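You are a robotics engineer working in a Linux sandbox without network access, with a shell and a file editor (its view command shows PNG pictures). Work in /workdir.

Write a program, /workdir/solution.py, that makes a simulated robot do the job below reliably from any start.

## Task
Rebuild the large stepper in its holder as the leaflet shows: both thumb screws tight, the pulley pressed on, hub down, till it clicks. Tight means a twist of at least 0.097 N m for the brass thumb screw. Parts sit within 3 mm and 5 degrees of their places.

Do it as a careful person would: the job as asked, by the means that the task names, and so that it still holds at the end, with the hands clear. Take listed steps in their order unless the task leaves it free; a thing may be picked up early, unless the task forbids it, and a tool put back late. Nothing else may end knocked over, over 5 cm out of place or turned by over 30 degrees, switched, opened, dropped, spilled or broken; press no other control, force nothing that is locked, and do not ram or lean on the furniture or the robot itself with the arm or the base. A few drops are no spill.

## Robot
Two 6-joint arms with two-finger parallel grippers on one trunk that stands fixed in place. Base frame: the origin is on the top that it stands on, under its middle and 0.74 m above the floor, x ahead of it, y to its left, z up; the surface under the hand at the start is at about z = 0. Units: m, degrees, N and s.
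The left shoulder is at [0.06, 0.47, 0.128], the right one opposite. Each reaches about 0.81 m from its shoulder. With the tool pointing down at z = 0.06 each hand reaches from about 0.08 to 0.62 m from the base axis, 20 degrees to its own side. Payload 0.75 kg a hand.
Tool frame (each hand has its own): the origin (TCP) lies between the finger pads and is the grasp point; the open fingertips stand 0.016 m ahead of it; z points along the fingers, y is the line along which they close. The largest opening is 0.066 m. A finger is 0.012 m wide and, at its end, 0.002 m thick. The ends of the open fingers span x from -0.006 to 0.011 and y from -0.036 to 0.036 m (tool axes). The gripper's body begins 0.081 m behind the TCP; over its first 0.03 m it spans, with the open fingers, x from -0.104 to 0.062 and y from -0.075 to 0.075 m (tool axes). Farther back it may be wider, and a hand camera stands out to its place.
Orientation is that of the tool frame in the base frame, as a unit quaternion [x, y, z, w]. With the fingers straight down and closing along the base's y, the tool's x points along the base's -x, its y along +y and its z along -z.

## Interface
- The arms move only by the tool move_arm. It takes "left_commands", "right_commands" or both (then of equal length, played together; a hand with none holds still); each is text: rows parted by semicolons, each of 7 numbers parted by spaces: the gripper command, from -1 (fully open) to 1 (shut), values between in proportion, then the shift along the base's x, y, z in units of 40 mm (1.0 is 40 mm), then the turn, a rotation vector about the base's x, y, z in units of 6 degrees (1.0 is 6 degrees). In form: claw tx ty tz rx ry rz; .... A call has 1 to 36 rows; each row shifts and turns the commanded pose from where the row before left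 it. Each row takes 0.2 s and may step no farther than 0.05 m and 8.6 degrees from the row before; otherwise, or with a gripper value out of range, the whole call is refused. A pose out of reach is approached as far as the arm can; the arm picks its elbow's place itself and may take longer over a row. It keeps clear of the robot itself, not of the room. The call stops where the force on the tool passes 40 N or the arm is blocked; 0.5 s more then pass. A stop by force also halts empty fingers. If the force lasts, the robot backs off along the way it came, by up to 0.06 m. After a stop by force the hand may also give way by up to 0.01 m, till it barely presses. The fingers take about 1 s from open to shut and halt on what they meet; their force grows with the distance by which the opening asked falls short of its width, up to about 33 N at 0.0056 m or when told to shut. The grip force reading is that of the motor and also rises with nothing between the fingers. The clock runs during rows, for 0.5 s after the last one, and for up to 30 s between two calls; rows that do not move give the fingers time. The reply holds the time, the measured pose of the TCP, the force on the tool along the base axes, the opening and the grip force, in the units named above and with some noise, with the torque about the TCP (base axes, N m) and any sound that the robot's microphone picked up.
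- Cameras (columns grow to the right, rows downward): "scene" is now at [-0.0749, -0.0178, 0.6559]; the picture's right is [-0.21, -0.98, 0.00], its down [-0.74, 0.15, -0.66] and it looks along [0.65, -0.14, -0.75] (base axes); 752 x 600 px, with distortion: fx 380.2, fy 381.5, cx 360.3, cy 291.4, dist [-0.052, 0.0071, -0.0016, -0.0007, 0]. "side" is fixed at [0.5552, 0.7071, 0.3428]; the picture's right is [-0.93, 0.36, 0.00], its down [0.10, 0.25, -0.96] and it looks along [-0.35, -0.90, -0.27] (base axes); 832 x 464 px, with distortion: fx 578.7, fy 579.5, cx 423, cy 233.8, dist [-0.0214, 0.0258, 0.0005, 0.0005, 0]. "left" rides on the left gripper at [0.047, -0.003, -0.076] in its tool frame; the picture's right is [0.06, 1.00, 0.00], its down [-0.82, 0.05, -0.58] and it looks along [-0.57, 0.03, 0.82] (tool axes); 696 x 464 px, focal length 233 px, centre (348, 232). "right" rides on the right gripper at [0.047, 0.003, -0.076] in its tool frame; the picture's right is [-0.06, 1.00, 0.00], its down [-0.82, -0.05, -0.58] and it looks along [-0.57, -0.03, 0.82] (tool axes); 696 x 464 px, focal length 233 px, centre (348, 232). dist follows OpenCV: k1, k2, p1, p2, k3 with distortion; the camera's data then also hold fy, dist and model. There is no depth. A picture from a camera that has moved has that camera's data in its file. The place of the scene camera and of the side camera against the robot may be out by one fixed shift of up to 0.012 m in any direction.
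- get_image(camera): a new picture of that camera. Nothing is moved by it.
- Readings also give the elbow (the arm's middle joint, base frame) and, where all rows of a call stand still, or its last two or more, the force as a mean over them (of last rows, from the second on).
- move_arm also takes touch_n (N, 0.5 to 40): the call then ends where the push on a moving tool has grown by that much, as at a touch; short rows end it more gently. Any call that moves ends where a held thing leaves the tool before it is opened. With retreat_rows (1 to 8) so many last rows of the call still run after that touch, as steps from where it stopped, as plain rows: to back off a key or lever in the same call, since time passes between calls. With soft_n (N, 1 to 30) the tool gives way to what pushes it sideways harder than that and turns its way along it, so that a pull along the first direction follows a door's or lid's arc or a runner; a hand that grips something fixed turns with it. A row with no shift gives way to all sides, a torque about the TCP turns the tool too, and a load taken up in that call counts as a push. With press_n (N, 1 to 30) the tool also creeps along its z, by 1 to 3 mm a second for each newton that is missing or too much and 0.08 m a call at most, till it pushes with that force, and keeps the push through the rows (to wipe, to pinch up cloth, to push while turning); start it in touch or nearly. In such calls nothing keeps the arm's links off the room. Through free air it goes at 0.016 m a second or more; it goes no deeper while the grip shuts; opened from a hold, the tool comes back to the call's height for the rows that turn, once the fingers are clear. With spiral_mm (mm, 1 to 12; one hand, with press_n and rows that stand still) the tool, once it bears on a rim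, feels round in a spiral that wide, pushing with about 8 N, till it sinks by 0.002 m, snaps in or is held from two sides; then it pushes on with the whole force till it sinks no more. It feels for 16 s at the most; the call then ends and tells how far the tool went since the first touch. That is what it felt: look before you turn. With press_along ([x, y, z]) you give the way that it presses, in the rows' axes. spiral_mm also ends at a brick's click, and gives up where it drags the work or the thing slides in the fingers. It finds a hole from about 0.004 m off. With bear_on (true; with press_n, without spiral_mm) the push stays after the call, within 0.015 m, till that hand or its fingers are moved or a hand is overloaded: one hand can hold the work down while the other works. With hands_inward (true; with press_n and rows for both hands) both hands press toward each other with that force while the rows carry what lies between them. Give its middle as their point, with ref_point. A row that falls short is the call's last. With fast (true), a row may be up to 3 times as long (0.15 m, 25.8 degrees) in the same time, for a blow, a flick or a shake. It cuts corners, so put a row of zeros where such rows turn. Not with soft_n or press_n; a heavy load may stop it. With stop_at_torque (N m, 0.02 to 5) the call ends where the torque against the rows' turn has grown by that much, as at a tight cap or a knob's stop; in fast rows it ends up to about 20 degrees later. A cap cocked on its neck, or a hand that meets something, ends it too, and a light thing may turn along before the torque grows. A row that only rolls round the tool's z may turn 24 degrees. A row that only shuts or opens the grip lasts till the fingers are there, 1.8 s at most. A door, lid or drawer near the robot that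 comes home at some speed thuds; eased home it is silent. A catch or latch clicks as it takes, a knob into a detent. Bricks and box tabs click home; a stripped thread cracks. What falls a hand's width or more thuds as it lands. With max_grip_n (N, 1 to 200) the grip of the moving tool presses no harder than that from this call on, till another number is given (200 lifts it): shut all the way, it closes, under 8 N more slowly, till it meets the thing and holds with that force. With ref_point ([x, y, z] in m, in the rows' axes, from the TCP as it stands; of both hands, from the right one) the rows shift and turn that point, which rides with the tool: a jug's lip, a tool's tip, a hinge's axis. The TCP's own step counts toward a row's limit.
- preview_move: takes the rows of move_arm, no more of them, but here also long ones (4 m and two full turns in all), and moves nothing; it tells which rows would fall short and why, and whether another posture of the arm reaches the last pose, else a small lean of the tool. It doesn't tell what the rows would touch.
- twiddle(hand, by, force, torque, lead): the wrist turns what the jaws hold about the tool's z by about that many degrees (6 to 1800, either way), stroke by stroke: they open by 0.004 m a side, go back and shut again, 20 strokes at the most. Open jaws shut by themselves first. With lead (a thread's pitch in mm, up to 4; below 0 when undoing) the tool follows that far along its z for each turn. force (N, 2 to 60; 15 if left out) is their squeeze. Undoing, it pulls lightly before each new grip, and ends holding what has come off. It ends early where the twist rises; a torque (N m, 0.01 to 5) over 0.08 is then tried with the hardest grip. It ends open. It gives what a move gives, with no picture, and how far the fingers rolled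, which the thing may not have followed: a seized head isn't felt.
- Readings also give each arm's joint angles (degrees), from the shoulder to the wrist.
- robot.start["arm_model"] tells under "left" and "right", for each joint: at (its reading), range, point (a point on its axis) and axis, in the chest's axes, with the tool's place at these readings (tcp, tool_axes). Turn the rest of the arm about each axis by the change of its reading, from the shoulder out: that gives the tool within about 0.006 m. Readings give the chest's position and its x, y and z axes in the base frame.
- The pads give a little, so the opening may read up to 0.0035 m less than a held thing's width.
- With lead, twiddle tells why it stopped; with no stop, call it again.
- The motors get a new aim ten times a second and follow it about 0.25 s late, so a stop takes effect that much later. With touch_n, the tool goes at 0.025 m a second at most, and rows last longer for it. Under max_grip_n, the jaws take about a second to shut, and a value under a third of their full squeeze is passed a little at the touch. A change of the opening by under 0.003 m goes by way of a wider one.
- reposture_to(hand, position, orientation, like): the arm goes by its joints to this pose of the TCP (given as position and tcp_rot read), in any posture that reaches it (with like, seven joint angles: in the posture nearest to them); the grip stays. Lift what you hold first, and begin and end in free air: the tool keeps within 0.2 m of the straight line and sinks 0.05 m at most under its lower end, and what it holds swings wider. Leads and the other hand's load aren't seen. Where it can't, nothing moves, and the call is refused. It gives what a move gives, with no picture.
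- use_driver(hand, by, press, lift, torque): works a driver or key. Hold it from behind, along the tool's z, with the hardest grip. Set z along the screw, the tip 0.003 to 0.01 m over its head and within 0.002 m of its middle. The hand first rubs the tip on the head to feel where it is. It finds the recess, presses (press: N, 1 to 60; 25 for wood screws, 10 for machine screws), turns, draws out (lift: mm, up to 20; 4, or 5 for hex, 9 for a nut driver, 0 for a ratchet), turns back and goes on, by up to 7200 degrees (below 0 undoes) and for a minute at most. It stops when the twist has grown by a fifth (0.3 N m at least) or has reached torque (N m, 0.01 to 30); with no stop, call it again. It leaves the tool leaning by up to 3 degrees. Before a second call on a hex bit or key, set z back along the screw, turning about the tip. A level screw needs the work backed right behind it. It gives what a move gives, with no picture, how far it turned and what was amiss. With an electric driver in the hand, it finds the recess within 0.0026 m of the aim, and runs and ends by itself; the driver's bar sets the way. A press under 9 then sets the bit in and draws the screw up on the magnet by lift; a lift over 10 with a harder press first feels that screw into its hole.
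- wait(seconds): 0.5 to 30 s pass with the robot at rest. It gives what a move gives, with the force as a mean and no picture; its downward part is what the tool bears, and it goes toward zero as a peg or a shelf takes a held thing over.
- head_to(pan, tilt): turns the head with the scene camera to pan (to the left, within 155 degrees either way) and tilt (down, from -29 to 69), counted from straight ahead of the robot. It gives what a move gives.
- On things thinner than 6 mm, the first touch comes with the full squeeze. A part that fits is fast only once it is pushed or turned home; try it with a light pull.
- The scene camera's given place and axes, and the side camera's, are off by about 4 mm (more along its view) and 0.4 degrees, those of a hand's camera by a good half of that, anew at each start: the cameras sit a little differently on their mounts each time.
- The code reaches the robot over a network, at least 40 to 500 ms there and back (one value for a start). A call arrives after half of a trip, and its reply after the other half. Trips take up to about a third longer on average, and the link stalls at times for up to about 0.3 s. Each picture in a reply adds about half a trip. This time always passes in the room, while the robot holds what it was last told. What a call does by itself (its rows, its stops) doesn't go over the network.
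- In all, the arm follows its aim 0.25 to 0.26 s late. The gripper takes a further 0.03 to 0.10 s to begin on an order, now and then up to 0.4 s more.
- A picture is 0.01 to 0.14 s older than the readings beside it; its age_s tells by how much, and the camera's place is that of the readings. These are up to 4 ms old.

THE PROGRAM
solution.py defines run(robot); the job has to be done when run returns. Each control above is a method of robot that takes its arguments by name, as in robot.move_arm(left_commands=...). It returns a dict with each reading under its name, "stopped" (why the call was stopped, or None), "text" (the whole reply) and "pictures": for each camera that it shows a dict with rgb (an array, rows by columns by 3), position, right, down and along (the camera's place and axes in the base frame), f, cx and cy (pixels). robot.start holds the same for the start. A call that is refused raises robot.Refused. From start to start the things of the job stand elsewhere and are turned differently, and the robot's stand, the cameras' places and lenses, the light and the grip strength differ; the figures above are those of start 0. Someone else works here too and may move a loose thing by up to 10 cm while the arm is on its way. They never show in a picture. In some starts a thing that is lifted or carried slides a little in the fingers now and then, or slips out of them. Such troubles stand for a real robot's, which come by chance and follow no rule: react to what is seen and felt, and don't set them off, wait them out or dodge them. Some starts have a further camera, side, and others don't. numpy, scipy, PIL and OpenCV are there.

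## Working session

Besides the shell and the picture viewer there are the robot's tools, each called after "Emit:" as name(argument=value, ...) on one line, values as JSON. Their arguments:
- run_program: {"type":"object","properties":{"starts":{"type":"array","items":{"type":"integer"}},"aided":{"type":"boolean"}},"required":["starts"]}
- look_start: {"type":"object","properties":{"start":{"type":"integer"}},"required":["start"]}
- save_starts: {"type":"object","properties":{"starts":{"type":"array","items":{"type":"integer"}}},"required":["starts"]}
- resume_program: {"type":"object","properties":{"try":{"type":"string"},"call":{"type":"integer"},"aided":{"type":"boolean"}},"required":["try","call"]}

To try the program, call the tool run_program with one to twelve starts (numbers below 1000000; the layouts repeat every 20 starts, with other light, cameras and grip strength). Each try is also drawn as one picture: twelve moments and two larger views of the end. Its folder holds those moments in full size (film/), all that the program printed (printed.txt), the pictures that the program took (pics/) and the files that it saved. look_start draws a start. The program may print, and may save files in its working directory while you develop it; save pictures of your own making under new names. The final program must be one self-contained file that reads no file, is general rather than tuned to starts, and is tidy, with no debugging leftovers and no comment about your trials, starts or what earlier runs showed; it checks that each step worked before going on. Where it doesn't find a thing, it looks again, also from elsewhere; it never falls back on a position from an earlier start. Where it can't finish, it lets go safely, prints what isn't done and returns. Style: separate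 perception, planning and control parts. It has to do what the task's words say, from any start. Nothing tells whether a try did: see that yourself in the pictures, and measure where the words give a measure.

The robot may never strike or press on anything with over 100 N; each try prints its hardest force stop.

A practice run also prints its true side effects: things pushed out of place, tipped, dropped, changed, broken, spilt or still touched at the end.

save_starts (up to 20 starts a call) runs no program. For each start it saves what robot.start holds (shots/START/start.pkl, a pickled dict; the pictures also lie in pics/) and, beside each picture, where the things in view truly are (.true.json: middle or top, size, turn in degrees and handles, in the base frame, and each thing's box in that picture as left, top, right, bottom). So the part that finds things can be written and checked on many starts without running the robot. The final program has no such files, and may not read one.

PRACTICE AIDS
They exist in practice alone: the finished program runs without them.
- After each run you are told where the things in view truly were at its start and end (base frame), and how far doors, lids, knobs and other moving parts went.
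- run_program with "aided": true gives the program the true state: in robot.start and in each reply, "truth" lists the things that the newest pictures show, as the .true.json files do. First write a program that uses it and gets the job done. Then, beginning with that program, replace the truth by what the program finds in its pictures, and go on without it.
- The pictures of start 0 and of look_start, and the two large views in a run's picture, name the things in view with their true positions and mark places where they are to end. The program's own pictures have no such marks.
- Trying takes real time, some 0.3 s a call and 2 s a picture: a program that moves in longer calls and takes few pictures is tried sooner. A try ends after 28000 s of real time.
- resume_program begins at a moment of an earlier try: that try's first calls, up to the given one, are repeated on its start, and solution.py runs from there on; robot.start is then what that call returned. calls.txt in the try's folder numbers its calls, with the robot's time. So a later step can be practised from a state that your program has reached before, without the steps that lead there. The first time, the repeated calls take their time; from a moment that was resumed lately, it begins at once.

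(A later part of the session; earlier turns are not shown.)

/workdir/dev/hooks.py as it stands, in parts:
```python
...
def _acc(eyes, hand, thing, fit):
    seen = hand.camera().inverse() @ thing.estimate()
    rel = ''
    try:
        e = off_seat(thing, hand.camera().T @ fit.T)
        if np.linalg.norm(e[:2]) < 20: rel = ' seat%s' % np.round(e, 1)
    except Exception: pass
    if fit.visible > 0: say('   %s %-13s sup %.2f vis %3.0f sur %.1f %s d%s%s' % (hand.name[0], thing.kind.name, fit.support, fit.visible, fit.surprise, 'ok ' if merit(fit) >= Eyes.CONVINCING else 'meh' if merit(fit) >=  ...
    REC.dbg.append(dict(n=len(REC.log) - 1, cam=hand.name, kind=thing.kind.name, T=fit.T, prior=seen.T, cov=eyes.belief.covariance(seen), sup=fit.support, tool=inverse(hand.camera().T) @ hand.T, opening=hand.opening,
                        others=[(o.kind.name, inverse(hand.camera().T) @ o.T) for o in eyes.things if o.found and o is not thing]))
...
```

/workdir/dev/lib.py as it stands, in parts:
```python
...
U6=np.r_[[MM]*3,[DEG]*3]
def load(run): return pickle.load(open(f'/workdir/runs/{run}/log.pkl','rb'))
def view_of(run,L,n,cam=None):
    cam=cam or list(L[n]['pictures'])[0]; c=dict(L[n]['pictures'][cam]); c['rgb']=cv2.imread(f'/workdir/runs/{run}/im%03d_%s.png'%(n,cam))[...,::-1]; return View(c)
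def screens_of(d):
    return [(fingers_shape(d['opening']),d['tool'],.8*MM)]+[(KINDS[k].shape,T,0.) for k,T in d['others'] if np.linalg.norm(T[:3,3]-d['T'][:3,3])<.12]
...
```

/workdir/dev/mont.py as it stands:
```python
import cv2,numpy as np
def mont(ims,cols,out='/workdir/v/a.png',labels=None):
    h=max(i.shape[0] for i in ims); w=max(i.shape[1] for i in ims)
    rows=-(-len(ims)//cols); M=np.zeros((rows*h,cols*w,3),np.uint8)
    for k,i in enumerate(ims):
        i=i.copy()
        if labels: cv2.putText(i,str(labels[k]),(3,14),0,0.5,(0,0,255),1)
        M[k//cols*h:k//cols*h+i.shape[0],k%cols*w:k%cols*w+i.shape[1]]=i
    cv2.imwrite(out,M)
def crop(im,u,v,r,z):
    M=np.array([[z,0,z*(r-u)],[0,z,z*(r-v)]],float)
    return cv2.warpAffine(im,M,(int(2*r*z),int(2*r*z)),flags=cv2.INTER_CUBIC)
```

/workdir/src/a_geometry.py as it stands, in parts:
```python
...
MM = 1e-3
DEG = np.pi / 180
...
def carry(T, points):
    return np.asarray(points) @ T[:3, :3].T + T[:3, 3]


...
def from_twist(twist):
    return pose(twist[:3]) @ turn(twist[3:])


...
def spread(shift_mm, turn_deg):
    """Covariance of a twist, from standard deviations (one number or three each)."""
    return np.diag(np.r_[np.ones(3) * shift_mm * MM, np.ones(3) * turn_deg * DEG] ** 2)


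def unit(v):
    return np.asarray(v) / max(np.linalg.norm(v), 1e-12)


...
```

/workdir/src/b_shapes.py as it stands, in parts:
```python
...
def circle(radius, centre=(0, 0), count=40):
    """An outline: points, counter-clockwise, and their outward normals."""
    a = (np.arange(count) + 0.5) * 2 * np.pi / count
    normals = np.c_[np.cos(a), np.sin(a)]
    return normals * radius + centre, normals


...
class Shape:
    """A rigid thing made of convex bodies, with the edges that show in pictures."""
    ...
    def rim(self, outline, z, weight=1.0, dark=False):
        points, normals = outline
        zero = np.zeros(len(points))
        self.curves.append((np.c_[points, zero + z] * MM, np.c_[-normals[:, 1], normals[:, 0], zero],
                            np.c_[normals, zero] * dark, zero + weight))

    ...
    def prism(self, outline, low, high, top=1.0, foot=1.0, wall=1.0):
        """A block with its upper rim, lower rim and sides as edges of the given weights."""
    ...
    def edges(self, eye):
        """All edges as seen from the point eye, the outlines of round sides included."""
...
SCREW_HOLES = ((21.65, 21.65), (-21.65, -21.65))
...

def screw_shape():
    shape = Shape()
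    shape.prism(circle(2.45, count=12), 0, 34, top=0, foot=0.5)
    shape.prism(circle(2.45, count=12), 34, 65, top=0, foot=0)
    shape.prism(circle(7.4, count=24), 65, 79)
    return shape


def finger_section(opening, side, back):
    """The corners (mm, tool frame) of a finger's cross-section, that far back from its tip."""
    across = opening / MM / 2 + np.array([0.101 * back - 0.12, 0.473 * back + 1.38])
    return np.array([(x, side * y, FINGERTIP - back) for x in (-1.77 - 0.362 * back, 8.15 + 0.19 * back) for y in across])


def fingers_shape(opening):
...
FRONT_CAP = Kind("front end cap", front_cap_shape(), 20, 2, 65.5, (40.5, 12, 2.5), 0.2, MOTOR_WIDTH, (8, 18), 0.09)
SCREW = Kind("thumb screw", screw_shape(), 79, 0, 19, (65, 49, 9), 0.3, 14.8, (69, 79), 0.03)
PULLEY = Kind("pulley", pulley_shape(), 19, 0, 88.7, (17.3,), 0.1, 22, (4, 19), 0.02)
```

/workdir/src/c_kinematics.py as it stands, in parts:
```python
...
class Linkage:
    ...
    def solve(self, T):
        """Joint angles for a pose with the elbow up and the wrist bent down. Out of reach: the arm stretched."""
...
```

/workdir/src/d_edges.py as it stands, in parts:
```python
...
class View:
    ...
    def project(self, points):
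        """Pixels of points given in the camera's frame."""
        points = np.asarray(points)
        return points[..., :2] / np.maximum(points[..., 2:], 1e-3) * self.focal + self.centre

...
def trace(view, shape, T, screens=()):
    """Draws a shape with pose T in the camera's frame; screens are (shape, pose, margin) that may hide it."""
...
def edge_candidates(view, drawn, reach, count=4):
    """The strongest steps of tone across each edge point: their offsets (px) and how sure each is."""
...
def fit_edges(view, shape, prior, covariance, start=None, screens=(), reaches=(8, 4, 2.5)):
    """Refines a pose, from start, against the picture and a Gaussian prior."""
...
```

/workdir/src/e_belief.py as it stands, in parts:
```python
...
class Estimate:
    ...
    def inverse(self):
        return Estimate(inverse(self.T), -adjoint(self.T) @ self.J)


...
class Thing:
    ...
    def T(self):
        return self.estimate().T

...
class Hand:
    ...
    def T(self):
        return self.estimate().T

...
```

View /workdir/v/a.png

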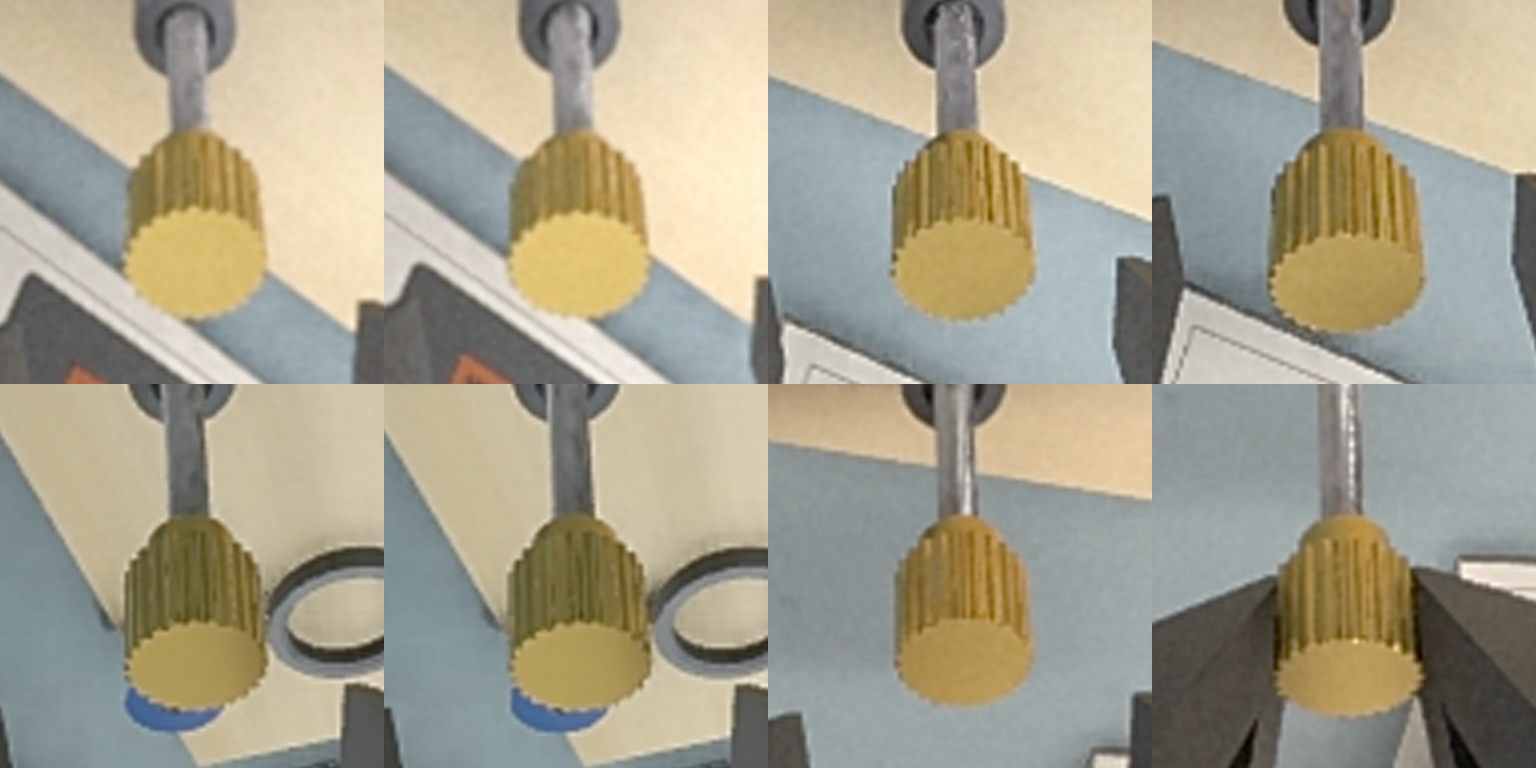

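```bash
cd /workdir && cat dev/bundle.py; python3 -c "
import json
for t in json.load(open('shots/14/pics/000_scene.true.json'))['things']: print(t)" | cut -c1-260
```

```text
from lib import *
def holder(p):
    shape = Shape()
    plate, top, outer, inner, chamfer, gap = p['Hh'],p['HH'],p['Ho'],p['Hi'],p['Ht'],p['Hg']
    shape.prism(rectangle(130+p['Hw'], 110+p['Hw'], p['Hc'], count=22), 0, p['Hp'], foot=0.5, wall=0)
    wall, middle, stub = outer - inner, (outer + inner) / 2, (outer + gap) / 2
    for width, depth, centre in ((wall, 2 * outer, (middle, 0)), (wall, 2 * outer, (-middle, 0)),(2 * outer, wall, (0, middle)), (outer - gap, wall, (stub, -middle)),(outer - gap, wall, (-stub, -middle))):
        shape.block(rectangle(width, depth, centre=centre, count=2), plate, top)
    for half, z, weight in ((outer, top, 1), (p['Ho2'], plate, 1), (inner, plate, 1), (chamfer, top, 0.5)):
        corners = [(gap, -half), (half, -half), (half, half), (-half, half), (-half, -half), (-gap, -half)]
        for a, b, count in zip(corners, corners[1:], (6, 18, 18, 18, 6)): shape.line((*a, z), (*b, z), count, weight)
    for x, z in itertools.product((gap, -gap), (plate, top)): shape.line((x, -inner, z), (x, -outer, z), 2, 0.5)
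    return shape
def housing(p,k,low,high):
    s=Shape(); s.prism(rectangle(p[k+'w'],p[k+'w'],p[k+'c']),low+p[k+'b'],high-p[k+'t'],foot=.6)
    for g in (1,-1): s.rim(circle(p[k+'r'],(g*p['hx'],g*p['hx']),16),high-p[k+'z'],2,dark=True)
    return s
def rear(p):
    s=housing(p,'R',0,16)
    for r,z,w in ((p['R1'],p['R1z'],.5),(p['R2'],p['R2z'],.5),(p['R3'],p['R3z'],1)): s.rim(circle(r),z,w)
    s.prism(rectangle(p['pw'],p['pd'],centre=(0,-28.2-p['pd']/2),count=5),p['p0'],p['p1'],top=2,foot=.5,wall=0); return s
def stator(p):
    s=housing(p,'S',0,40); s.rim(circle(p['S1']),p['S1z']); return s
def front(p):
    s=housing(p,'F',2.5,18.5); s.prism(circle(p['F1']),18.5,p['F1z'],top=.7,foot=0,wall=0); s.rim(circle(p['F2'],count=20),p['F2z'],dark=True); return s
def rotor(p):
    s=Shape()
    for r,a,b in ((p['ob'],0,p['o1']),(p['oR'],p['o2'],p['o3']),(p['ob'],p['o4'],p['o5']),(p['oc'],p['o5'],p['o6']),(p['os'],p['o6'],p['o7'])): s.prism(circle(r,count=32 if r>6 else 12),a,b)
    return s
P=dict(Hh=12,HH=17,Ho=36.2,Ho2=36.2,Hi=29.3,Ht=30.3,Hg=11.1,Hw=0,Hc=5,Hp=12,hx=21.55,R1=24.5,R1z=16,R2=21,R2z=18.5,R3=13.3,R3z=16,pw=18.2,pd=7,p0=4,p1=10,S1=25,S1z=40,F1=19,F1z=20.1,F2=5.5,F2z=20.1,
 ob=12.6,o1=8,oR=16,o2=13.5,o3=44.2,o4=49.5,o5=57.2,oc=5.1,o6=67.6,os=3.17,o7=85)
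for k in 'RSF': P.update({k+'w':56.4,k+'c':5.3,k+'b':0.,k+'t':.2,k+'r':2.8,k+'z':0.})
P0=dict(P); SIG={k:.6 for k in P}; SIG.update(Hw=.1,Hh=.1,Rz=.15,Sz=.15,Fz=.15,Rw=.15,Sw=.15,Fw=.15,o7=.2)
B={'holder':holder,'rear end cap':rear,'stator':stator,'front end cap':front,'rotor':rotor}; SEAT={'holder':0,'rear end cap':12,'stator':28,'front end cap':65.5,'rotor':21}
pics=[]
for run,nmax in (('006_start14',256),('006_start1',162),('006_start8',236)):
    L,D=load(run); last=None
    for n in sorted({d['n'] for d in D if d['n']<nmax}):
        ds={d['kind']:d for d in D if d['n']==n and d['kind'] in B and d['sup']>.6}
        if not ds: continue
        any_=next(iter(ds.values())); key=any_['T']
        if last is not None and np.abs(key-last).max()<.006: continue
        last=key; v=view_of(run,L,n); poses={any_['kind']:any_['T'],**dict(any_['others'])}; poses.update({k:d['T'] for k,d in ds.items()})
        H=poses['holder']; items=[]
        for k,T in poses.items():
            if k not in B: continue
            rel=inverse(H)@T; seated=np.linalg.norm(rel[:2,3])<.005 and abs(rel[2,3]/MM-SEAT[k])<2.0 and 'holder' in ds
            if seated and k!='holder': items.append([k,standing(*(rel[:2,3]*.5),SEAT[k]*MM,yaw_of(rel)),True,k in ds])
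            else: items.append([k,rel,k=='holder',k in ds])
        pics.append(dict(run=run,n=n,v=v,H=H,items=items,scr=[(fingers_shape(any_['opening']),any_['tool'],.8*MM)]))
print(len(pics))
keys=list(P)
for it in range(6):
    S={k:f(P) for k,f in B.items()}; dS={k:{} for k in B}
    for key in keys:
        Q=dict(P); Q[key]+=.05
        for k,f in B.items():
            if key[0] in {'holder':'H','rear end cap':'Rph','stator':'Sh','front end cap':'Fh','rotor':'o'}[k]: dS[k][key]=f(Q)
    A=np.diag([4/SIG[k]**2 for k in keys]); b=np.array([4*(P0[k]-P[k])/SIG[k]**2 for k in keys]); back=[]; sup={k:[] for k in B}
    for c in pics:
        m=6+6*len(c['items']); N=np.zeros((m+len(keys),)*2); r=np.zeros(m+len(keys)); N[:6,:6]=np.linalg.inv(spread(5,3))
        for i,(k,rel,seated,use) in enumerate(c['items']):
            sl=slice(6+6*i,12+6*i)
            C=spread(.001,.001) if k=='holder' else spread((.6,.6,.05),(.1,.1,3) if k!='rotor' else (.4,.4,3)) if seated else spread(3,3)
            N[sl,sl]+=np.linalg.inv(C)
            if seated: r[sl]+=np.linalg.inv(C)@to_twist(inverse(rel)@standing(0,0,SEAT[k]*MM,yaw_of(rel)))
            if not use: continue
            T=c['H']@rel; d=trace(c['v'],S[k],T,c['scr']+[(S[o],c['H']@R,0.) for o,R,_,_ in c['items'] if o!=k and np.linalg.norm((R-rel)[:3,3])<.12])
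            if len(d.pixels)<6: continue
            found,sure=edge_candidates(c['v'],d,3); w=(1.2,1.,.8,.7,.6,.6)[it]; cl=sure*np.exp(-.5*(found/w)**2); sh=cl/(cl.sum(1,keepdims=True)+.25); W=d.weights[:,None]*sh/.8**2
            Jp=np.einsum('ni,nij->nj',d.normals,d.motion); J=np.zeros((len(Jp),len(r))); J[:,:6]=Jp@adjoint(inverse(rel)); J[:,sl]=Jp
            eye=inverse(T)[:3,3]
            for key,s in dS[k].items(): J[:,m+keys.index(key)]=(Jp[:,:3]*(s.edges(eye).points[d.index]-d.edges.points)).sum(1)/.05
            N+=J.T@(J*W.sum(1)[:,None]); r+=J.T@(W*found).sum(1); sup[k].append(d.weights@(np.sqrt(sure)*np.exp(-.5*(found/.7)**2)).max(1)/d.weights.sum())
        Ni=np.linalg.inv(N[:m,:m]); A+=N[m:,m:]-N[m:,:m]@Ni@N[:m,m:]; b+=r[m:]-N[m:,:m]@Ni@r[:m]; back.append((Ni,N[:m,m:],r[:m]))
    x=np.linalg.solve(A,b)*(it>0)
    for k,dx in zip(keys,x): P[k]+=dx
    for c,(Ni,Nx,r) in zip(pics,back):
        s=Ni@(r-Nx@x); c['H']=c['H']@from_twist(s[:6])
        for i,item in enumerate(c['items']): item[1]=item[1]@from_twist(s[6+6*i:12+6*i])
    print(it,{k:round(np.mean(v),3) for k,v in sup.items()})
print(' '.join('%s=%.2f'%(k,P[k]) for k in keys))
for run in ('006_start14','006_start1','006_start8'):
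    for k in list(B)[1:]:
        a=np.array([i[1][:2,3]/MM for c in pics if c['run']==run for i in c['items'] if i[0]==k and i[2] and i[3]])
        if len(a): print(run,k,len(a),a.mean(0),a.std(0))
{'name': 'motor holder', 'centre': [0.34, 0.045, 0.009], 'size': [0.13, 0.11, 0.017], 'yaw': -94.0, 'tilt': 0, 'foot_top_z': [0.0, 0.017], 'box': [268, 275, 328, 325]}
{'name': 'rear end cap', 'centre': [0.225, 0.244, 0.018], 'size': [0.056, 0.063, 0.018], 'yaw': -113.0, 'tilt': 0, 'foot_top_z': [0.009, 0.028], 'box': [186, 343, 225, 378]}
{'name': 'wound stator', 'centre': [0.376, 0.176, 0.029], 'size': [0.056, 0.056, 0.04], 'yaw': -173.0, 'tilt': 0, 'foot_top_z': [0.009, 0.049], 'box': [219, 274, 252, 309]}
{'name': 'toothed rotor', 'centre': [0.369, -0.063, 0.052], 'size': [0.032, 0.032, 0.085], 'yaw': -51.0, 'tilt': 0, 'foot_top_z': [0.009, 0.094], 'box': [333, 255, 348, 284]}
{'name': 'front end cap', 'centre': [0.141, 0.011, 0.01], 'size': [0.056, 0.056, 0.02], 'yaw': -3.0, 'tilt': 0, 'foot_top_z': [0.0, 0.02], 'box': [310, 361, 342, 396]}
{'name': 'brass thumb screw', 'centre': [0.366, -0.18, 0.049], 'size': [0.015, 0.015, 0.079], 'yaw': -85.0, 'tilt': 0, 'foot_top_z': [0.009, 0.088], 'box': [388, 247, 395, 264]}
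{'name': 'brass thumb screw', 'centre': [0.306, -0.185, 0.049], 'size': [0.015, 0.015, 0.079], 'yaw': -85.0, 'tilt': 0, 'foot_top_z': [0.009, 0.088], 'box': [398, 267, 406, 284]}
{'name': 'blue belt pulley', 'centre': [0.271, -0.219, 0.018], 'size': [0.022, 0.022, 0.019], 'yaw': 132.0, 'tilt': 0, 'foot_top_z': [0.009, 0.028], 'box': [413, 292, 424, 305]}
{'name': 'large stepper parts board', 'centre': [0.318, 0.24, 0.005], 'size': [0.17, 0.21, 0.009], 'yaw': -95.0, 'tilt': 0, 'foot_top_z': [0.0, 0.009], 'box': [161, 280, 252, 377]}
{'name': 'large stepper leaflet', 'centre': [0.577, 0.057, 0.133], 'size': [0.42, 0.193, 0.265], 'yaw': -88.0, 'tilt': 0, 'foot_top_z': [0.0, 0.265], 'box': [155, 107, 368, 270]}
{'name': 'large stepper parts board', 'centre': [0.297, -0.134, 0.022], 'size': [0.17, 0.21, 0.043], 'yaw': -85.0, 'tilt': 0, 'foot_top_z': [0.0, 0.043], 'box': [330, 256, 431, 353]}
```

```bash
cd /workdir && cat > dev/screwfit.py <<'E'
from lib import *
def screw(p):
    s=Shape()
    s.prism(circle(p['rs'],count=12),p['z0'],p['z1'],top=0,foot=1)
    s.prism(circle(p['rn'],count=16),p['z1'],p['z2'],top=0)
    s.prism(circle(p['rh'],count=24),p['z2'],79,top=0)
    s.rim(circle(p['rt'],count=24),79)
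    return s
P=dict(rs=2.45,z0=0,z1=62.5,rn=4.5,z2=66,rh=7.2,rt=7.2); P0=dict(P); SIG=dict(rs=.3,z0=.01,z1=3,rn=1,z2=3,rh=.5,rt=.5)
pics=[]
for run in sorted(glob.glob('/workdir/runs/01[01]_*')):
    run=run.split('/')[-1]; L,D=load(run); took=0; held=False
    for d in D:
        if d['kind']!='thumb screw' or d['opening']>.015 or d['sup']<.55: continue
        if any(o=='front end cap' and np.linalg.norm((inverse(T)@d['T'])[:3,3]-[0,0,0])<.032+0 and (inverse(T)@d['T'])[2,3]<.022 for o,T in d['others']): continue
        fr=[(inverse(T)@d['T'])[:3,3] for o,T in d['others'] if o=='front end cap'][0]
        if np.linalg.norm(fr[:2])<.05 and fr[2]<.023: continue
        if took>=6: break
        took+=1; pics.append(dict(run=run,n=d['n'],v=view_of(run,L,d['n']),T=d['T'],T0=d['T'],scr=[(fingers_shape(d['opening']),d['tool'],.8*MM)],tool=d['tool']))
print(len(pics)); keys=list(P)
for it in range(9):
    S=screw(P); dS={k:screw({**P,k:P[k]+.05}) for k in keys}
    A=np.diag([1/SIG[k]**2 for k in keys]); b=np.array([(P0[k]-P[k])/SIG[k]**2 for k in keys]); back=[]; sup=[]
    for c in pics:
        N=np.zeros((6+len(keys),)*2); r=np.zeros(len(N)); N[:6,:6]=np.linalg.inv(spread(6,5)); T=c['T']; d=trace(c['v'],S,T,c['scr'])
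        found,sure=edge_candidates(c['v'],d,4); w=(1.8,1.5,1.2,1.,.8,.7,.6,.6,.6)[it]; cl=sure*np.exp(-.5*(found/w)**2); sh=cl/(cl.sum(1,keepdims=True)+.25); W=d.weights[:,None]*sh/.8**2
        Jp=np.einsum('ni,nij->nj',d.normals,d.motion); J=np.zeros((len(Jp),len(r))); J[:,:6]=Jp; eye=inverse(T)[:3,3]
        for k,s in dS.items():
            e=s.edges(eye); 
            if len(e.points)==len(S.edges(eye).points): J[:,6+keys.index(k)]=(Jp[:,:3]*(e.points[d.index]-d.edges.points)).sum(1)/.05
        N+=J.T@(J*W.sum(1)[:,None]); r+=J.T@(W*found).sum(1); sup.append(d.weights@(np.sqrt(sure)*np.exp(-.5*(found/.7)**2)).max(1)/d.weights.sum())
        Ni=np.linalg.inv(N[:6,:6]); A+=N[6:,6:]-N[6:,:6]@Ni@N[:6,6:]; b+=r[6:]-N[6:,:6]@Ni@r[:6]; back.append((Ni,N[:6,6:],r[:6]))
    x=np.linalg.solve(A,b)*(it>0)
    for k,dx in zip(keys,x): P[k]+=dx
    for c,(Ni,Nx,r) in zip(pics,back): c['T']=c['T']@from_twist(Ni@(r-Nx@x))
    print(it,round(np.mean(sup),3),' '.join('%s=%.2f'%(k,P[k]) for k in keys))
print(np.sqrt(np.diag(np.linalg.inv(A))))
for c in pics[::3]:
    a=inverse(c['tool'])@c['T']; b=inverse(c['tool'])@c['T0']
    print(c['run'],c['n'],'head in tool',carry(a,Z*.074)/MM,'was',carry(b,Z*.074)/MM,'tip',a[:3,3]/MM,'was',b[:3,3]/MM)
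ims=[]
for c in pics[::8][:6]:
    t=trace(c['v'],screw(P),c['T'],c['scr']); cc=(t.pixels.max(0)+t.pixels.min(0))/2; r=95; z=4
    im=crop((255*(c['v'].rgb[...,::-1]/255)**0.7).astype(np.uint8),*cc,r,z)
    for p in t.pixels: cv2.circle(im,tuple(((p-cc+r)*z*16).astype(int)),14,(0,255,0),-1,cv2.LINE_AA,4)
    ims.append(im[:,250:510])
mont(ims,6)
E
cd dev && python3 screwfit.py
```

```text
38
0 0.699 rs=2.45 z0=0.00 z1=62.50 rn=4.50 z2=66.00 rh=7.20 rt=7.20
1 0.726 rs=2.37 z0=0.00 z1=61.70 rn=4.66 z2=65.82 rh=7.13 rt=7.29
2 0.733 rs=2.37 z0=-0.00 z1=61.78 rn=4.88 z2=65.95 rh=7.16 rt=7.25
3 0.742 rs=2.39 z0=-0.00 z1=61.88 rn=4.96 z2=66.17 rh=7.24 rt=7.23
4 0.749 rs=2.41 z0=0.00 z1=61.91 rn=4.99 z2=66.51 rh=7.32 rt=7.23
5 0.757 rs=2.42 z0=0.00 z1=61.96 rn=5.01 z2=66.86 rh=7.39 rt=7.22
6 0.77 rs=2.44 z0=0.00 z1=62.00 rn=5.02 z2=67.03 rh=7.43 rt=7.23
7 0.774 rs=2.45 z0=0.00 z1=62.04 rn=5.06 z2=67.06 rh=7.42 rt=7.22
8 0.778 rs=2.47 z0=0.00 z1=62.07 rn=5.08 z2=67.08 rh=7.43 rt=7.23
[0.02 0.01 0.14 0.08 0.12 0.08 0.09]
010_start14 167 head in tool [ 3.59 -0.06 12.54] was [ 2.89 -0.13 13.87] tip [40.54  0.47 76.65] was [40.46  0.49 77.62]
010_start6 137 head in tool [ 4.09 -0.12  8.32] was [ 2.41 -0.26 11.38] tip [14.07 -1.85 81.63] was [13.12 -2.17 84.58]
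011_start1 134 head in tool [ 2.92 -0.01 11.56] was [ 2.83 -0.02 11.83] tip [40.11  0.11 75.54] was [40.24  0.13 75.68]
011_start14 137 head in tool [ 3.34 -0.07 10.39] was [ 2.53 -0.11 11.95] tip [29.08 -0.39 79.77] was [28.85 -0.41 81.11]
011_start14 207 head in tool [ 3.23 -0.03 14.92] was [ 1.74 -0.03 17.43] tip [26.12  0.5  85.29] was [25.67  0.53 87.45]
011_start15 136 head in tool [ 3.21 -0.12 11.86] was [ 2.59 -0.16 12.97] tip [29.03 -0.69 81.21] was [29.06 -0.73 82.07]
011_start15 165 head in tool [ 5.35 -0.11  9.26] was [ 3.73 -0.24 12.09] tip [16.92 -0.26 82.35] was [15.2  -0.44 85.2 ]
011_start2 155 head in tool [ 5.33  0.01 12.97] was [ 4.31  0.02 14.89] tip [31.19 -0.06 82.3 ] was [29.87 -0.1  84.33]
011_start2 165 head in tool [ 5.29 -0.01 13.41] was [ 4.38  0.01 15.28] tip [31.69 -0.86 82.54] was [30.73 -0.99 84.42]
011_start4 207 head in tool [ 4.26 -0.13 12.68] was [ 4.42 -0.21 12.49] tip [42.21  0.27 76.2 ] was [42.61  0.36 75.87]
011_start4 240 head in tool [ 4.16 -0.07 12.75] was [ 4.65  0.04 11.99] tip [42.88  0.43 75.81] was [43.26  0.44 75.12]
011_start8 145 head in tool [ 2.53 -0.01 13.44] was [ 2.61 -0.02 13.36] tip [39.58  1.62 77.48] was [40.25  1.64 77.05]
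011_start8 209 head in tool [ 2.72  0.09 14.6 ] was [ 2.04  0.08 15.91] tip [26.02  1.18 84.83] was [25.25  1.37 86.16]
```

View /workdir/v/a.png

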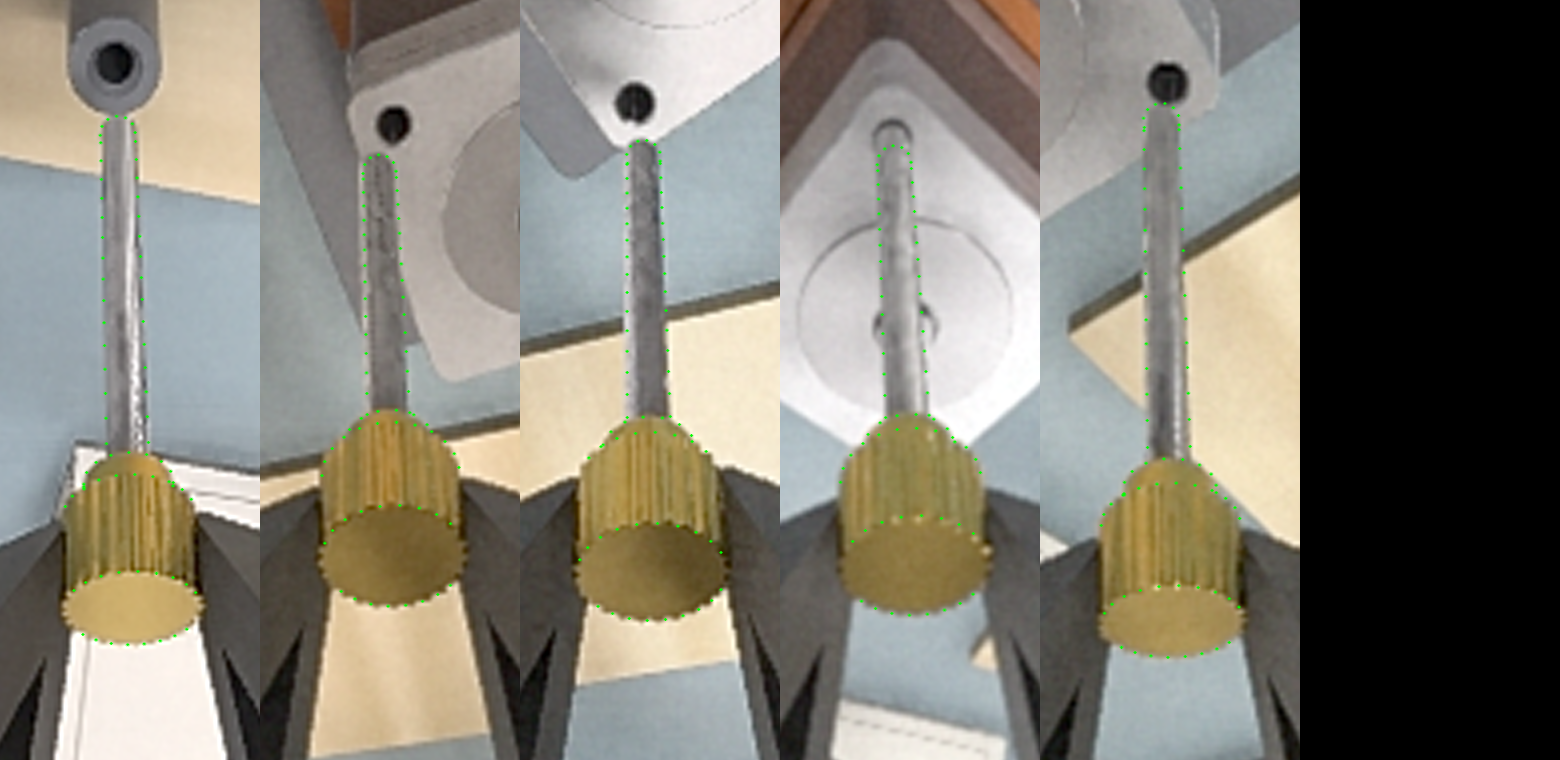

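```bash
cd /workdir && python3 - <<'E'
def sub(f,a,b):
    s=open(f).read(); assert a in s,(f,a); open(f,'w').write(s.replace(a,b,1))
f='src/b_shapes.py'
s=open(f).read(); a=s.index('def screw_shape'); b=s.index('def finger_section')
s=s[:a]+'''def screw_shape(in_sleeve=False):
    shape = Shape()
    if in_sleeve:
        shape.prism(circle(6.9, count=16), 0, 34, foot=0.5)
    shape.prism(circle(2.48, count=12), 34 * in_sleeve, 62, top=0, foot=2 * (not in_sleeve))
    shape.prism(circle(5.05, count=16), 62, 67, top=0)
    shape.prism(circle(7.43, count=24), 67, 79, top=0)
    shape.rim(circle(7.25, count=24), 79)
    return shape


'''+s[b:]
s=s.replace('79, 0, 19, (65, 49, 9), 0.3, 14.8, (69, 79), 0.03','79, 0, 22, (62, 46, 6), 0.3, 14.8, (69, 79), 0.03').replace('19, 0, 88.7, (17.3,)','19, 0, 87.5, (18.5,)')
open(f,'w').write(s)
E
cat > dev/t1.py <<'E'
from lib import *
ims=[]
for run,ns in (('011_start14',(141,143,149,151,153)),('011_start1',(140,142,169,171,173,175)),('011_start15',(169,171,175,179,183)),('011_start2',(159,161,167,173)),('011_start8',(149,151,213,215,217))):
    L,D=load(run)
    for n in ns:
        ds={d['kind']:d for d in D if d['n']==n and (d['kind']!='thumb screw' or d['sup']>0 and d['T'][2,3]<.17 and np.linalg.norm((inverse(d['tool'])@d['T'])[:2,3]*[0,1])<.006)}
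        v=view_of(run,L,n); d=ds['thumb screw']; F=ds['front end cap']['T']
        fit=fit_edges(v,SCREW.shape,d['T'],spread(4,3),screens=screens_of(d),reaches=(5,4,3,2.5))
        def rel(T):
            r=inverse(F)@T; p=r[:3,3]/MM; h=min(SCREW_HOLES,key=lambda h:np.linalg.norm(p[:2]-h)); e=np.r_[p[:2]-h,p[2]-18.5]
            c=(inverse(F))[:3,3]/MM-np.r_[h,18.5]; u=unit(c*[1,1,0]); return np.array([e@u,e@np.cross(Z,u),e[2]]), np.arctan2(np.linalg.norm(c[:2]),c[2])/DEG
        print(run,n,'old',rel(d['T'])[0],'new',*rel(fit.T),'sup %.2f'%fit.support,'sd',np.sqrt(np.diag(fit.covariance))/U6)
        c=v.project(fit.T[:3,3]); im=crop((255*(v.rgb[...,::-1]/255)**0.7).astype(np.uint8),*c,20,5); t=trace(v,SCREW.shape,fit.T)
        for p in t.pixels: cv2.circle(im,tuple(((p-c+20)*5*16).astype(int)),12,(0,255,0),-1,cv2.LINE_AA,4)
        cv2.putText(im,'%s %d'%(run[9:],n),(2,12),0,.45,(0,0,255)); ims.append(im)
mont(ims,7)
E
cd dev; python3 t1.py
```

```text
011_start14 141 old [ 0.71 -0.49  4.28] new [ 3.56 -0.31  6.21] 26.052406421183008 sup 0.75 sd [0.32 0.34 0.66 0.28 0.27 3.  ]
011_start14 143 old [-1.28 -0.09 -2.08] new [2.93 0.33 0.05] 26.99326029197791 sup 0.80 sd [0.3  0.31 0.63 0.27 0.26 3.  ]
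011_start14 149 old [-1.01  0.03 -2.46] new [ 2.74  0.38 -0.05] 27.278437023061702 sup 0.78 sd [0.82 0.86 0.65 0.61 0.58 3.  ]
011_start14 151 old [-2.83  0.06 -2.53] new [1.84 0.46 0.  ] 27.15685041860181 sup 0.78 sd [0.82 0.86 0.66 0.61 0.57 3.  ]
011_start14 153 old [-7.74  0.03 -3.01] new [ 2.88  0.57 -0.11] 26.663482027768836 sup 0.82 sd [0.8  0.86 0.58 0.6  0.57 3.  ]
011_start1 140 old [0.25 0.72 2.93] new [0.25 0.7  2.9 ] 31.895042577457513 sup 0.87 sd [0.16 0.37 0.49 0.33 0.17 3.  ]
011_start1 142 old [ 0.7   0.34 -6.6 ] new [-0.04  0.33 -6.75] 33.795525753732335 sup 0.85 sd [0.33 1.12 0.49 0.78 0.28 3.  ]
011_start1 169 old [0.5  0.63 2.38] new [3.75 1.   4.41] 25.29115078672857 sup 0.78 sd [0.33 0.32 0.67 0.26 0.28 3.  ]
011_start1 171 old [-1.44  0.87 -2.74] new [ 3.36  1.12 -0.65] 25.864209119321515 sup 0.76 sd [0.76 0.79 0.65 0.59 0.57 3.  ]
011_start1 173 old [-1.8   0.92 -2.92] new [ 3.25  1.28 -0.52] 26.41637566321431 sup 0.78 sd [0.75 0.78 0.64 0.58 0.56 3.  ]
011_start1 175 old [-4.95  0.84 -3.11] new [ 2.49  1.57 -0.16] 27.266698964708862 sup 0.81 sd [0.75 0.77 0.59 0.58 0.56 3.  ]
011_start15 169 old [-0.04  0.99  2.87] new [2.76 0.99 5.  ] 19.70161464169132 sup 0.87 sd [0.22 0.34 0.61 0.26 0.19 3.  ]
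011_start15 171 old [-0.82  0.4  -2.61] new [ 1.83  0.46 -0.59] 21.141886077878816 sup 0.86 sd [0.53 1.07 0.62 0.74 0.38 3.  ]
011_start15 175 old [-0.01 -1.14 -2.59] new [ 2.36 -1.02 -0.64] 20.81568951355353 sup 0.87 sd [0.55 1.08 0.64 0.75 0.39 3.  ]
011_start15 179 old [ 0.07 -0.14 -2.6 ] new [ 2.56 -0.1  -0.73] 20.948315733600122 sup 0.88 sd [0.55 1.09 0.62 0.75 0.39 3.  ]
011_start15 183 old [-3.07 -1.21 -2.89] new [-0.02 -0.99 -1.03] 20.564922518450075 sup 0.81 sd [0.6  1.16 0.64 0.78 0.42 3.  ]
011_start2 159 old [-0.63  1.19  4.67] new [2.61 1.1  5.83] 25.010788906431376 sup 0.73 sd [0.29 0.3  0.62 0.26 0.28 3.  ]
011_start2 161 old [-2.42  2.34 -2.43] new [ 0.49  2.11 -1.04] 25.900960285169518 sup 0.68 sd [0.78 0.8  0.61 0.6  0.6  3.  ]
011_start2 167 old [ 0.14  0.08 -2.15] new [ 3.33 -0.1  -1.25] 26.599500792016258 sup 0.76 sd [0.77 0.79 0.59 0.61 0.59 3.  ]
011_start2 173 old [-0.28 -0.56 -3.82] new [ 0.9  -0.62 -3.36] 26.938902539765813 sup 0.78 sd [0.76 0.77 0.57 0.57 0.57 3.  ]
011_start8 149 old [-0.52 -0.42  5.84] new [-0.84 -0.45  5.7 ] 31.556365385525606 sup 0.87 sd [0.34 0.17 0.44 0.19 0.31 3.  ]
011_start8 151 old [ 0.62  0.13 -3.81] new [-0.68  0.08 -4.04] 33.635731057965515 sup 0.84 sd [1.02 0.37 0.45 0.3  0.73 3.  ]
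011_start8 213 old [ 1.16 -0.59  3.25] new [ 4.79 -0.42  4.94] 24.87895770887506 sup 0.61 sd [0.36 0.42 0.79 0.35 0.31 3.  ]
011_start8 215 old [-0.3  -0.66 -3.68] new [ 2.16 -0.57 -2.15] 26.212220553785173 sup 0.61 sd [0.93 1.06 0.83 0.73 0.64 3.  ]
011_start8 217 old [-2.26  0.29 -3.75] new [-0.2   0.31 -1.94] 26.792419450058773 sup 0.67 sd [0.93 1.05 0.85 0.71 0.65 3.  ]
```

View /workdir/v/a.png

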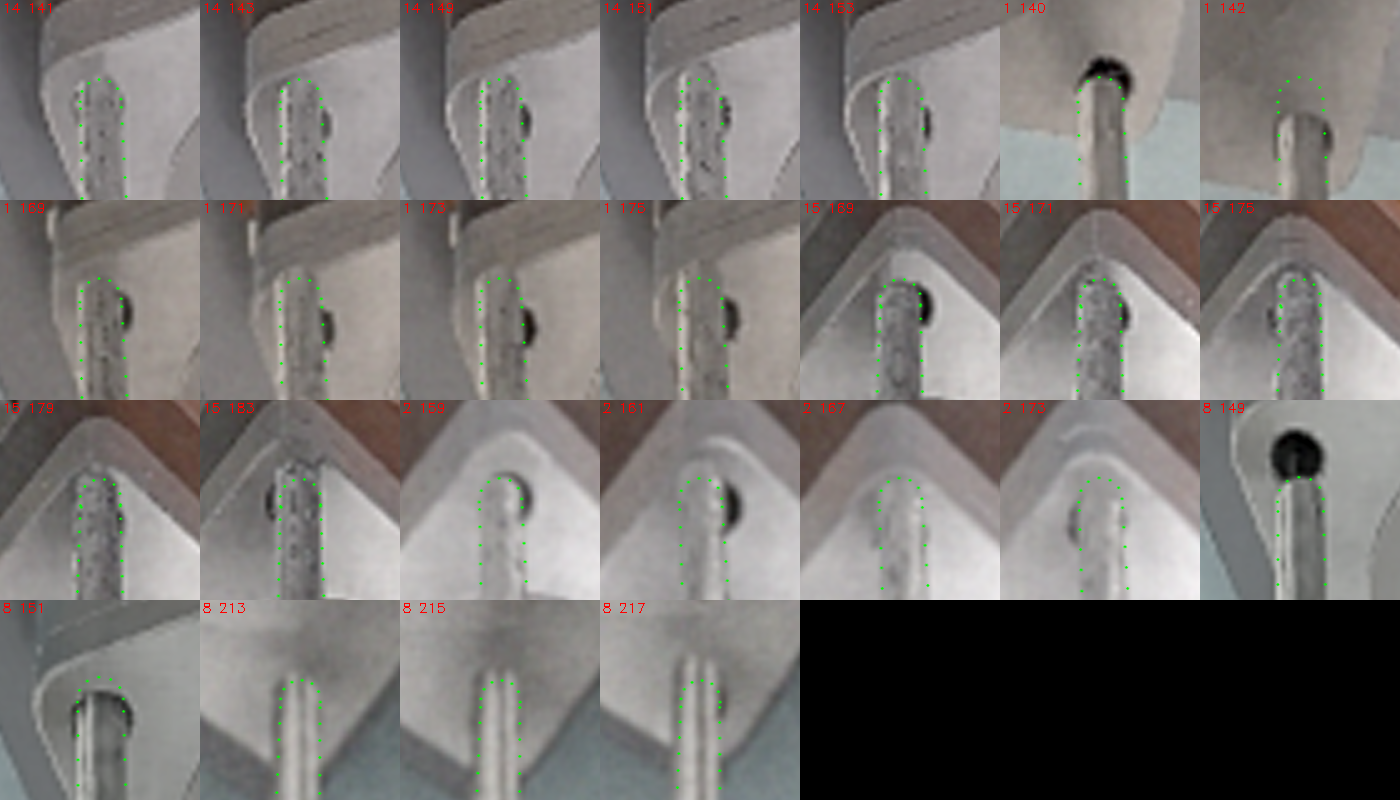

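```bash
cd /workdir && awk '/SETTLE front/{p=1} p' runs/011_start8/trace.txt | grep "front end cap\|LOWER\|miss" | cut -c1-160 | sed -n '1,2p;14,46p'; grep -h "SETTLE [sf]" runs/011*/trace.txt; grep -h "miss" runs/011*/trace.txt | awk '{for(i=1;i<=NF;i++){if($i=="step")s=$(i+1); if($i=="free")f=$(i+1); if($i=="rad")r=$(i+1); if($i=="tan")t=$(i+1); if($i=="z")z=$(i+1)}; if(f==1&&s>0){n[s]++; R[s]+=r*r;T[s]+=t*t;Z[s]+=z*z; if(z*z>25)B[s]++}} END{for(s in n) print s,n[s],sqrt(R[s]/n[s]),sqrt(T[s]/n[s]),sqrt(Z[s]/n[s]),B[s]}'
```

```text
[126  195] SETTLE front end cap [-0.3  0.1  0.3  0.4  0.5 -0. ]
[127  201]   miss r step 2 free 1 rad 0.7 tan 1.0 z 0.6 turn 0.07
[149  226]    r front end cap sup 0.87 vis 139 sur 1.0 ok  d[ 0.1  0.1 -0.5 -0.  -0.  -0.1] seat[-0.   0.2 -0.5 -0.   0.  -0.2]
[150  228]   miss r step 1 free 0 rad -0.1 tan 1.1 z 2.4 turn 0.34
[151  228]    r front end cap sup 0.80 vis 129 sur 0.8 ok  d[ 0.1 -0.  -0.2 -0.  -0.   0.7] seat[ 0.   0.1 -0.2 -0.   0.   0.6]
[151  228] LOWER thumb screw to [ 0.3 -0.3 59. ] got [ 0.6  0.  61.1  0.1 -0.4 -0. ]
[152  230]   miss r step 1 free 0 rad -0.1 tan 1.2 z 0.1 turn 0.08
[153  230]    r front end cap sup 0.84 vis 131 sur 1.5 ok  d[-0.3 -0.5  0.4 -0.   0.2  0.7] seat[-0.4 -0.4  0.4 -0.1  0.2  1.1]
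[153  230] LOWER thumb screw to [ 0.5 -0.4 53. ] got [ 1.3 -0.5 52.7 -0.  -0.6  0. ]
[154  232]   miss r step 1 free 0 rad 1.5 tan 1.0 z 6.7 turn 0.76
[155  232]    r front end cap sup 0.84 vis 128 sur 2.2 ok  d[-0.1  0.4 -0.2 -0.   0.1  2.2] seat[-0.2  0.5 -0.2 -0.1  0.2  3.1]
[155  232] LOWER thumb screw to [ 1.3 -1.5 43.1] got [ 0.8 -0.1 49.6  0.4 -0.9  0. ]
[156  234]   miss r step 1 free 1 rad -0.5 tan 0.2 z -3.3 turn 0.56
[157  234]    r front end cap sup 0.86 vis 132 sur 1.4 ok  d[ 0.2 -0.5  0.2 -0.1  0.1 -0. ] seat[ 0.1 -0.4  0.2 -0.1  0.2  3.1]
[158  236]   miss r step 1 free 1 rad 0.3 tan 0.1 z -1.0 turn 0.38
[159  236]    r front end cap sup 0.86 vis 125 sur 1.2 ok  d[ 0.   0.4 -0.  -0.   0.   0.2] seat[-0.1  0.5 -0.1 -0.1  0.1  3.3]
[160  238]   miss r step 1 free 0 rad 0.8 tan -0.1 z 7.2 turn 0.71
[161  238]    r front end cap sup 0.85 vis 123 sur 2.7 ok  d[-0.3  0.1 -0.1  0.1  0.2  2.8] seat[-0.4  0.2 -0.1 -0.   0.3  6.2]
[161  238] LOWER thumb screw to [ 2.4 -2.6 43.1] got [ 2.4 -0.7 50.   0.1  0.2 -0. ]
[162  240]   miss r step 1 free 1 rad -0.5 tan -0.7 z -0.4 turn 0.22
[163  240]    r front end cap sup 0.87 vis 131 sur 1.5 ok  d[ 0.3 -0.3 -0.1 -0.1  0.  -0.2] seat[ 0.2 -0.2 -0.1 -0.2  0.1  5.9]
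[164  242]   miss r step 1 free 0 rad 2.4 tan -0.6 z 7.1 turn 0.86
[165  242]    r front end cap sup 0.85 vis 123 sur 1.2 ok  d[-0.4  0.3 -0.2  0.1  0.2  0.6] seat[-0.5  0.3 -0.2 -0.   0.3  6.7]
[165  242] LOWER thumb screw to [ 2.6 -3.6 43.1] got [ 1.8 -0.3 50.   0.1 -0.2  0. ]
[166  244]   miss r step 1 free 1 rad 0.4 tan 0.7 z 1.0 turn 0.29
[167  244]    r front end cap sup 0.85 vis 133 sur 0.8 ok  d[ 0.2 -0.1  0.1 -0.   0.1  0.1] seat[ 0.1  0.   0.  -0.1  0.2  7.1]
[168  246]   miss r step 1 free 0 rad 2.0 tan 1.8 z 7.0 turn 1.23
[169  246]    r front end cap sup 0.87 vis 128 sur 0.6 ok  d[ 0.2 -0.  -0.1  0.   0.1  0.3] seat[ 0.   0.1 -0.2 -0.1  0.2  7.4]
[169  246] LOWER thumb screw to [ 3.2 -2.6 43.1] got [ 1.1 -1.5 49.9  0.2 -0.4 -0. ]
[170  248]   miss r step 1 free 1 rad -0.2 tan 0.7 z -0.2 turn 0.10
[171  248]    r front end cap sup 0.85 vis 128 sur 3.0 ok  d[ 0.  -0.6  0.2 -0.2  0.2 -0.7] seat[-0.  -0.5  0.1 -0.3  0.3  6.7]
[172  250]   miss r step 1 free 0 rad 2.8 tan 1.0 z 6.9 turn 1.19
[173  250]    r front end cap sup 0.87 vis 127 sur 0.8 ok  d[-0.1  0.3 -0.2  0.   0.1  0.5] seat[-0.3  0.3 -0.3 -0.1  0.2  7.4]
[173  250] LOWER thumb screw to [ 2.1 -3.1 43.2] got [ 0.5 -1.1 49.9  0.1 -0.8 -0. ]
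[174  252]   miss r step 1 free 1 rad 1.3 tan -0.9 z 2.6 turn 0.43
[ 54   93] SETTLE stator [-1.   0.9  0.9  1.  -0.1 -0.1]
[121  213] SETTLE front end cap [-0.2  0.1  0.1 -0.4 -0.   0.2]
[ 59   86] SETTLE stator [ 0.3  0.3  0.2 -0.2 -0.3 -0.2]
[125  181] SETTLE front end cap [ 0.1 -0.2 -0.5 -0.4  0.1 -0. ]
[ 60   94] SETTLE stator [ 0.2 -0.2  0.6  0.2  0.2 -0.1]
[122  200] SETTLE front end cap [-0.1 -0.1  0.2  0.5  0.3 -0.5]
[ 53   86] SETTLE stator [-0.7  0.2  0.5  0.2 -0.1  0.4]
[138  208] SETTLE front end cap [-0.3  0.3  0.6  0.7  0.3 -0.2]
[ 55   84] SETTLE stator [ 1.3 -0.8  0.4 -0.6 -0.3 -0.1]
[189  361] SETTLE front end cap [-0.2 -0.2  0.1  0.2  0.7  0.2]
[ 53   87] SETTLE stator [ 0.1  0.7 -1.   0.5  0.1 -0.3]
[126  195] SETTLE front end cap [-0.3  0.1  0.3  0.4  0.5 -0. ]
1 425 1.17067 1.27423 3.12494 71
2 225 1.26744 1.78536 2.29307 5
```

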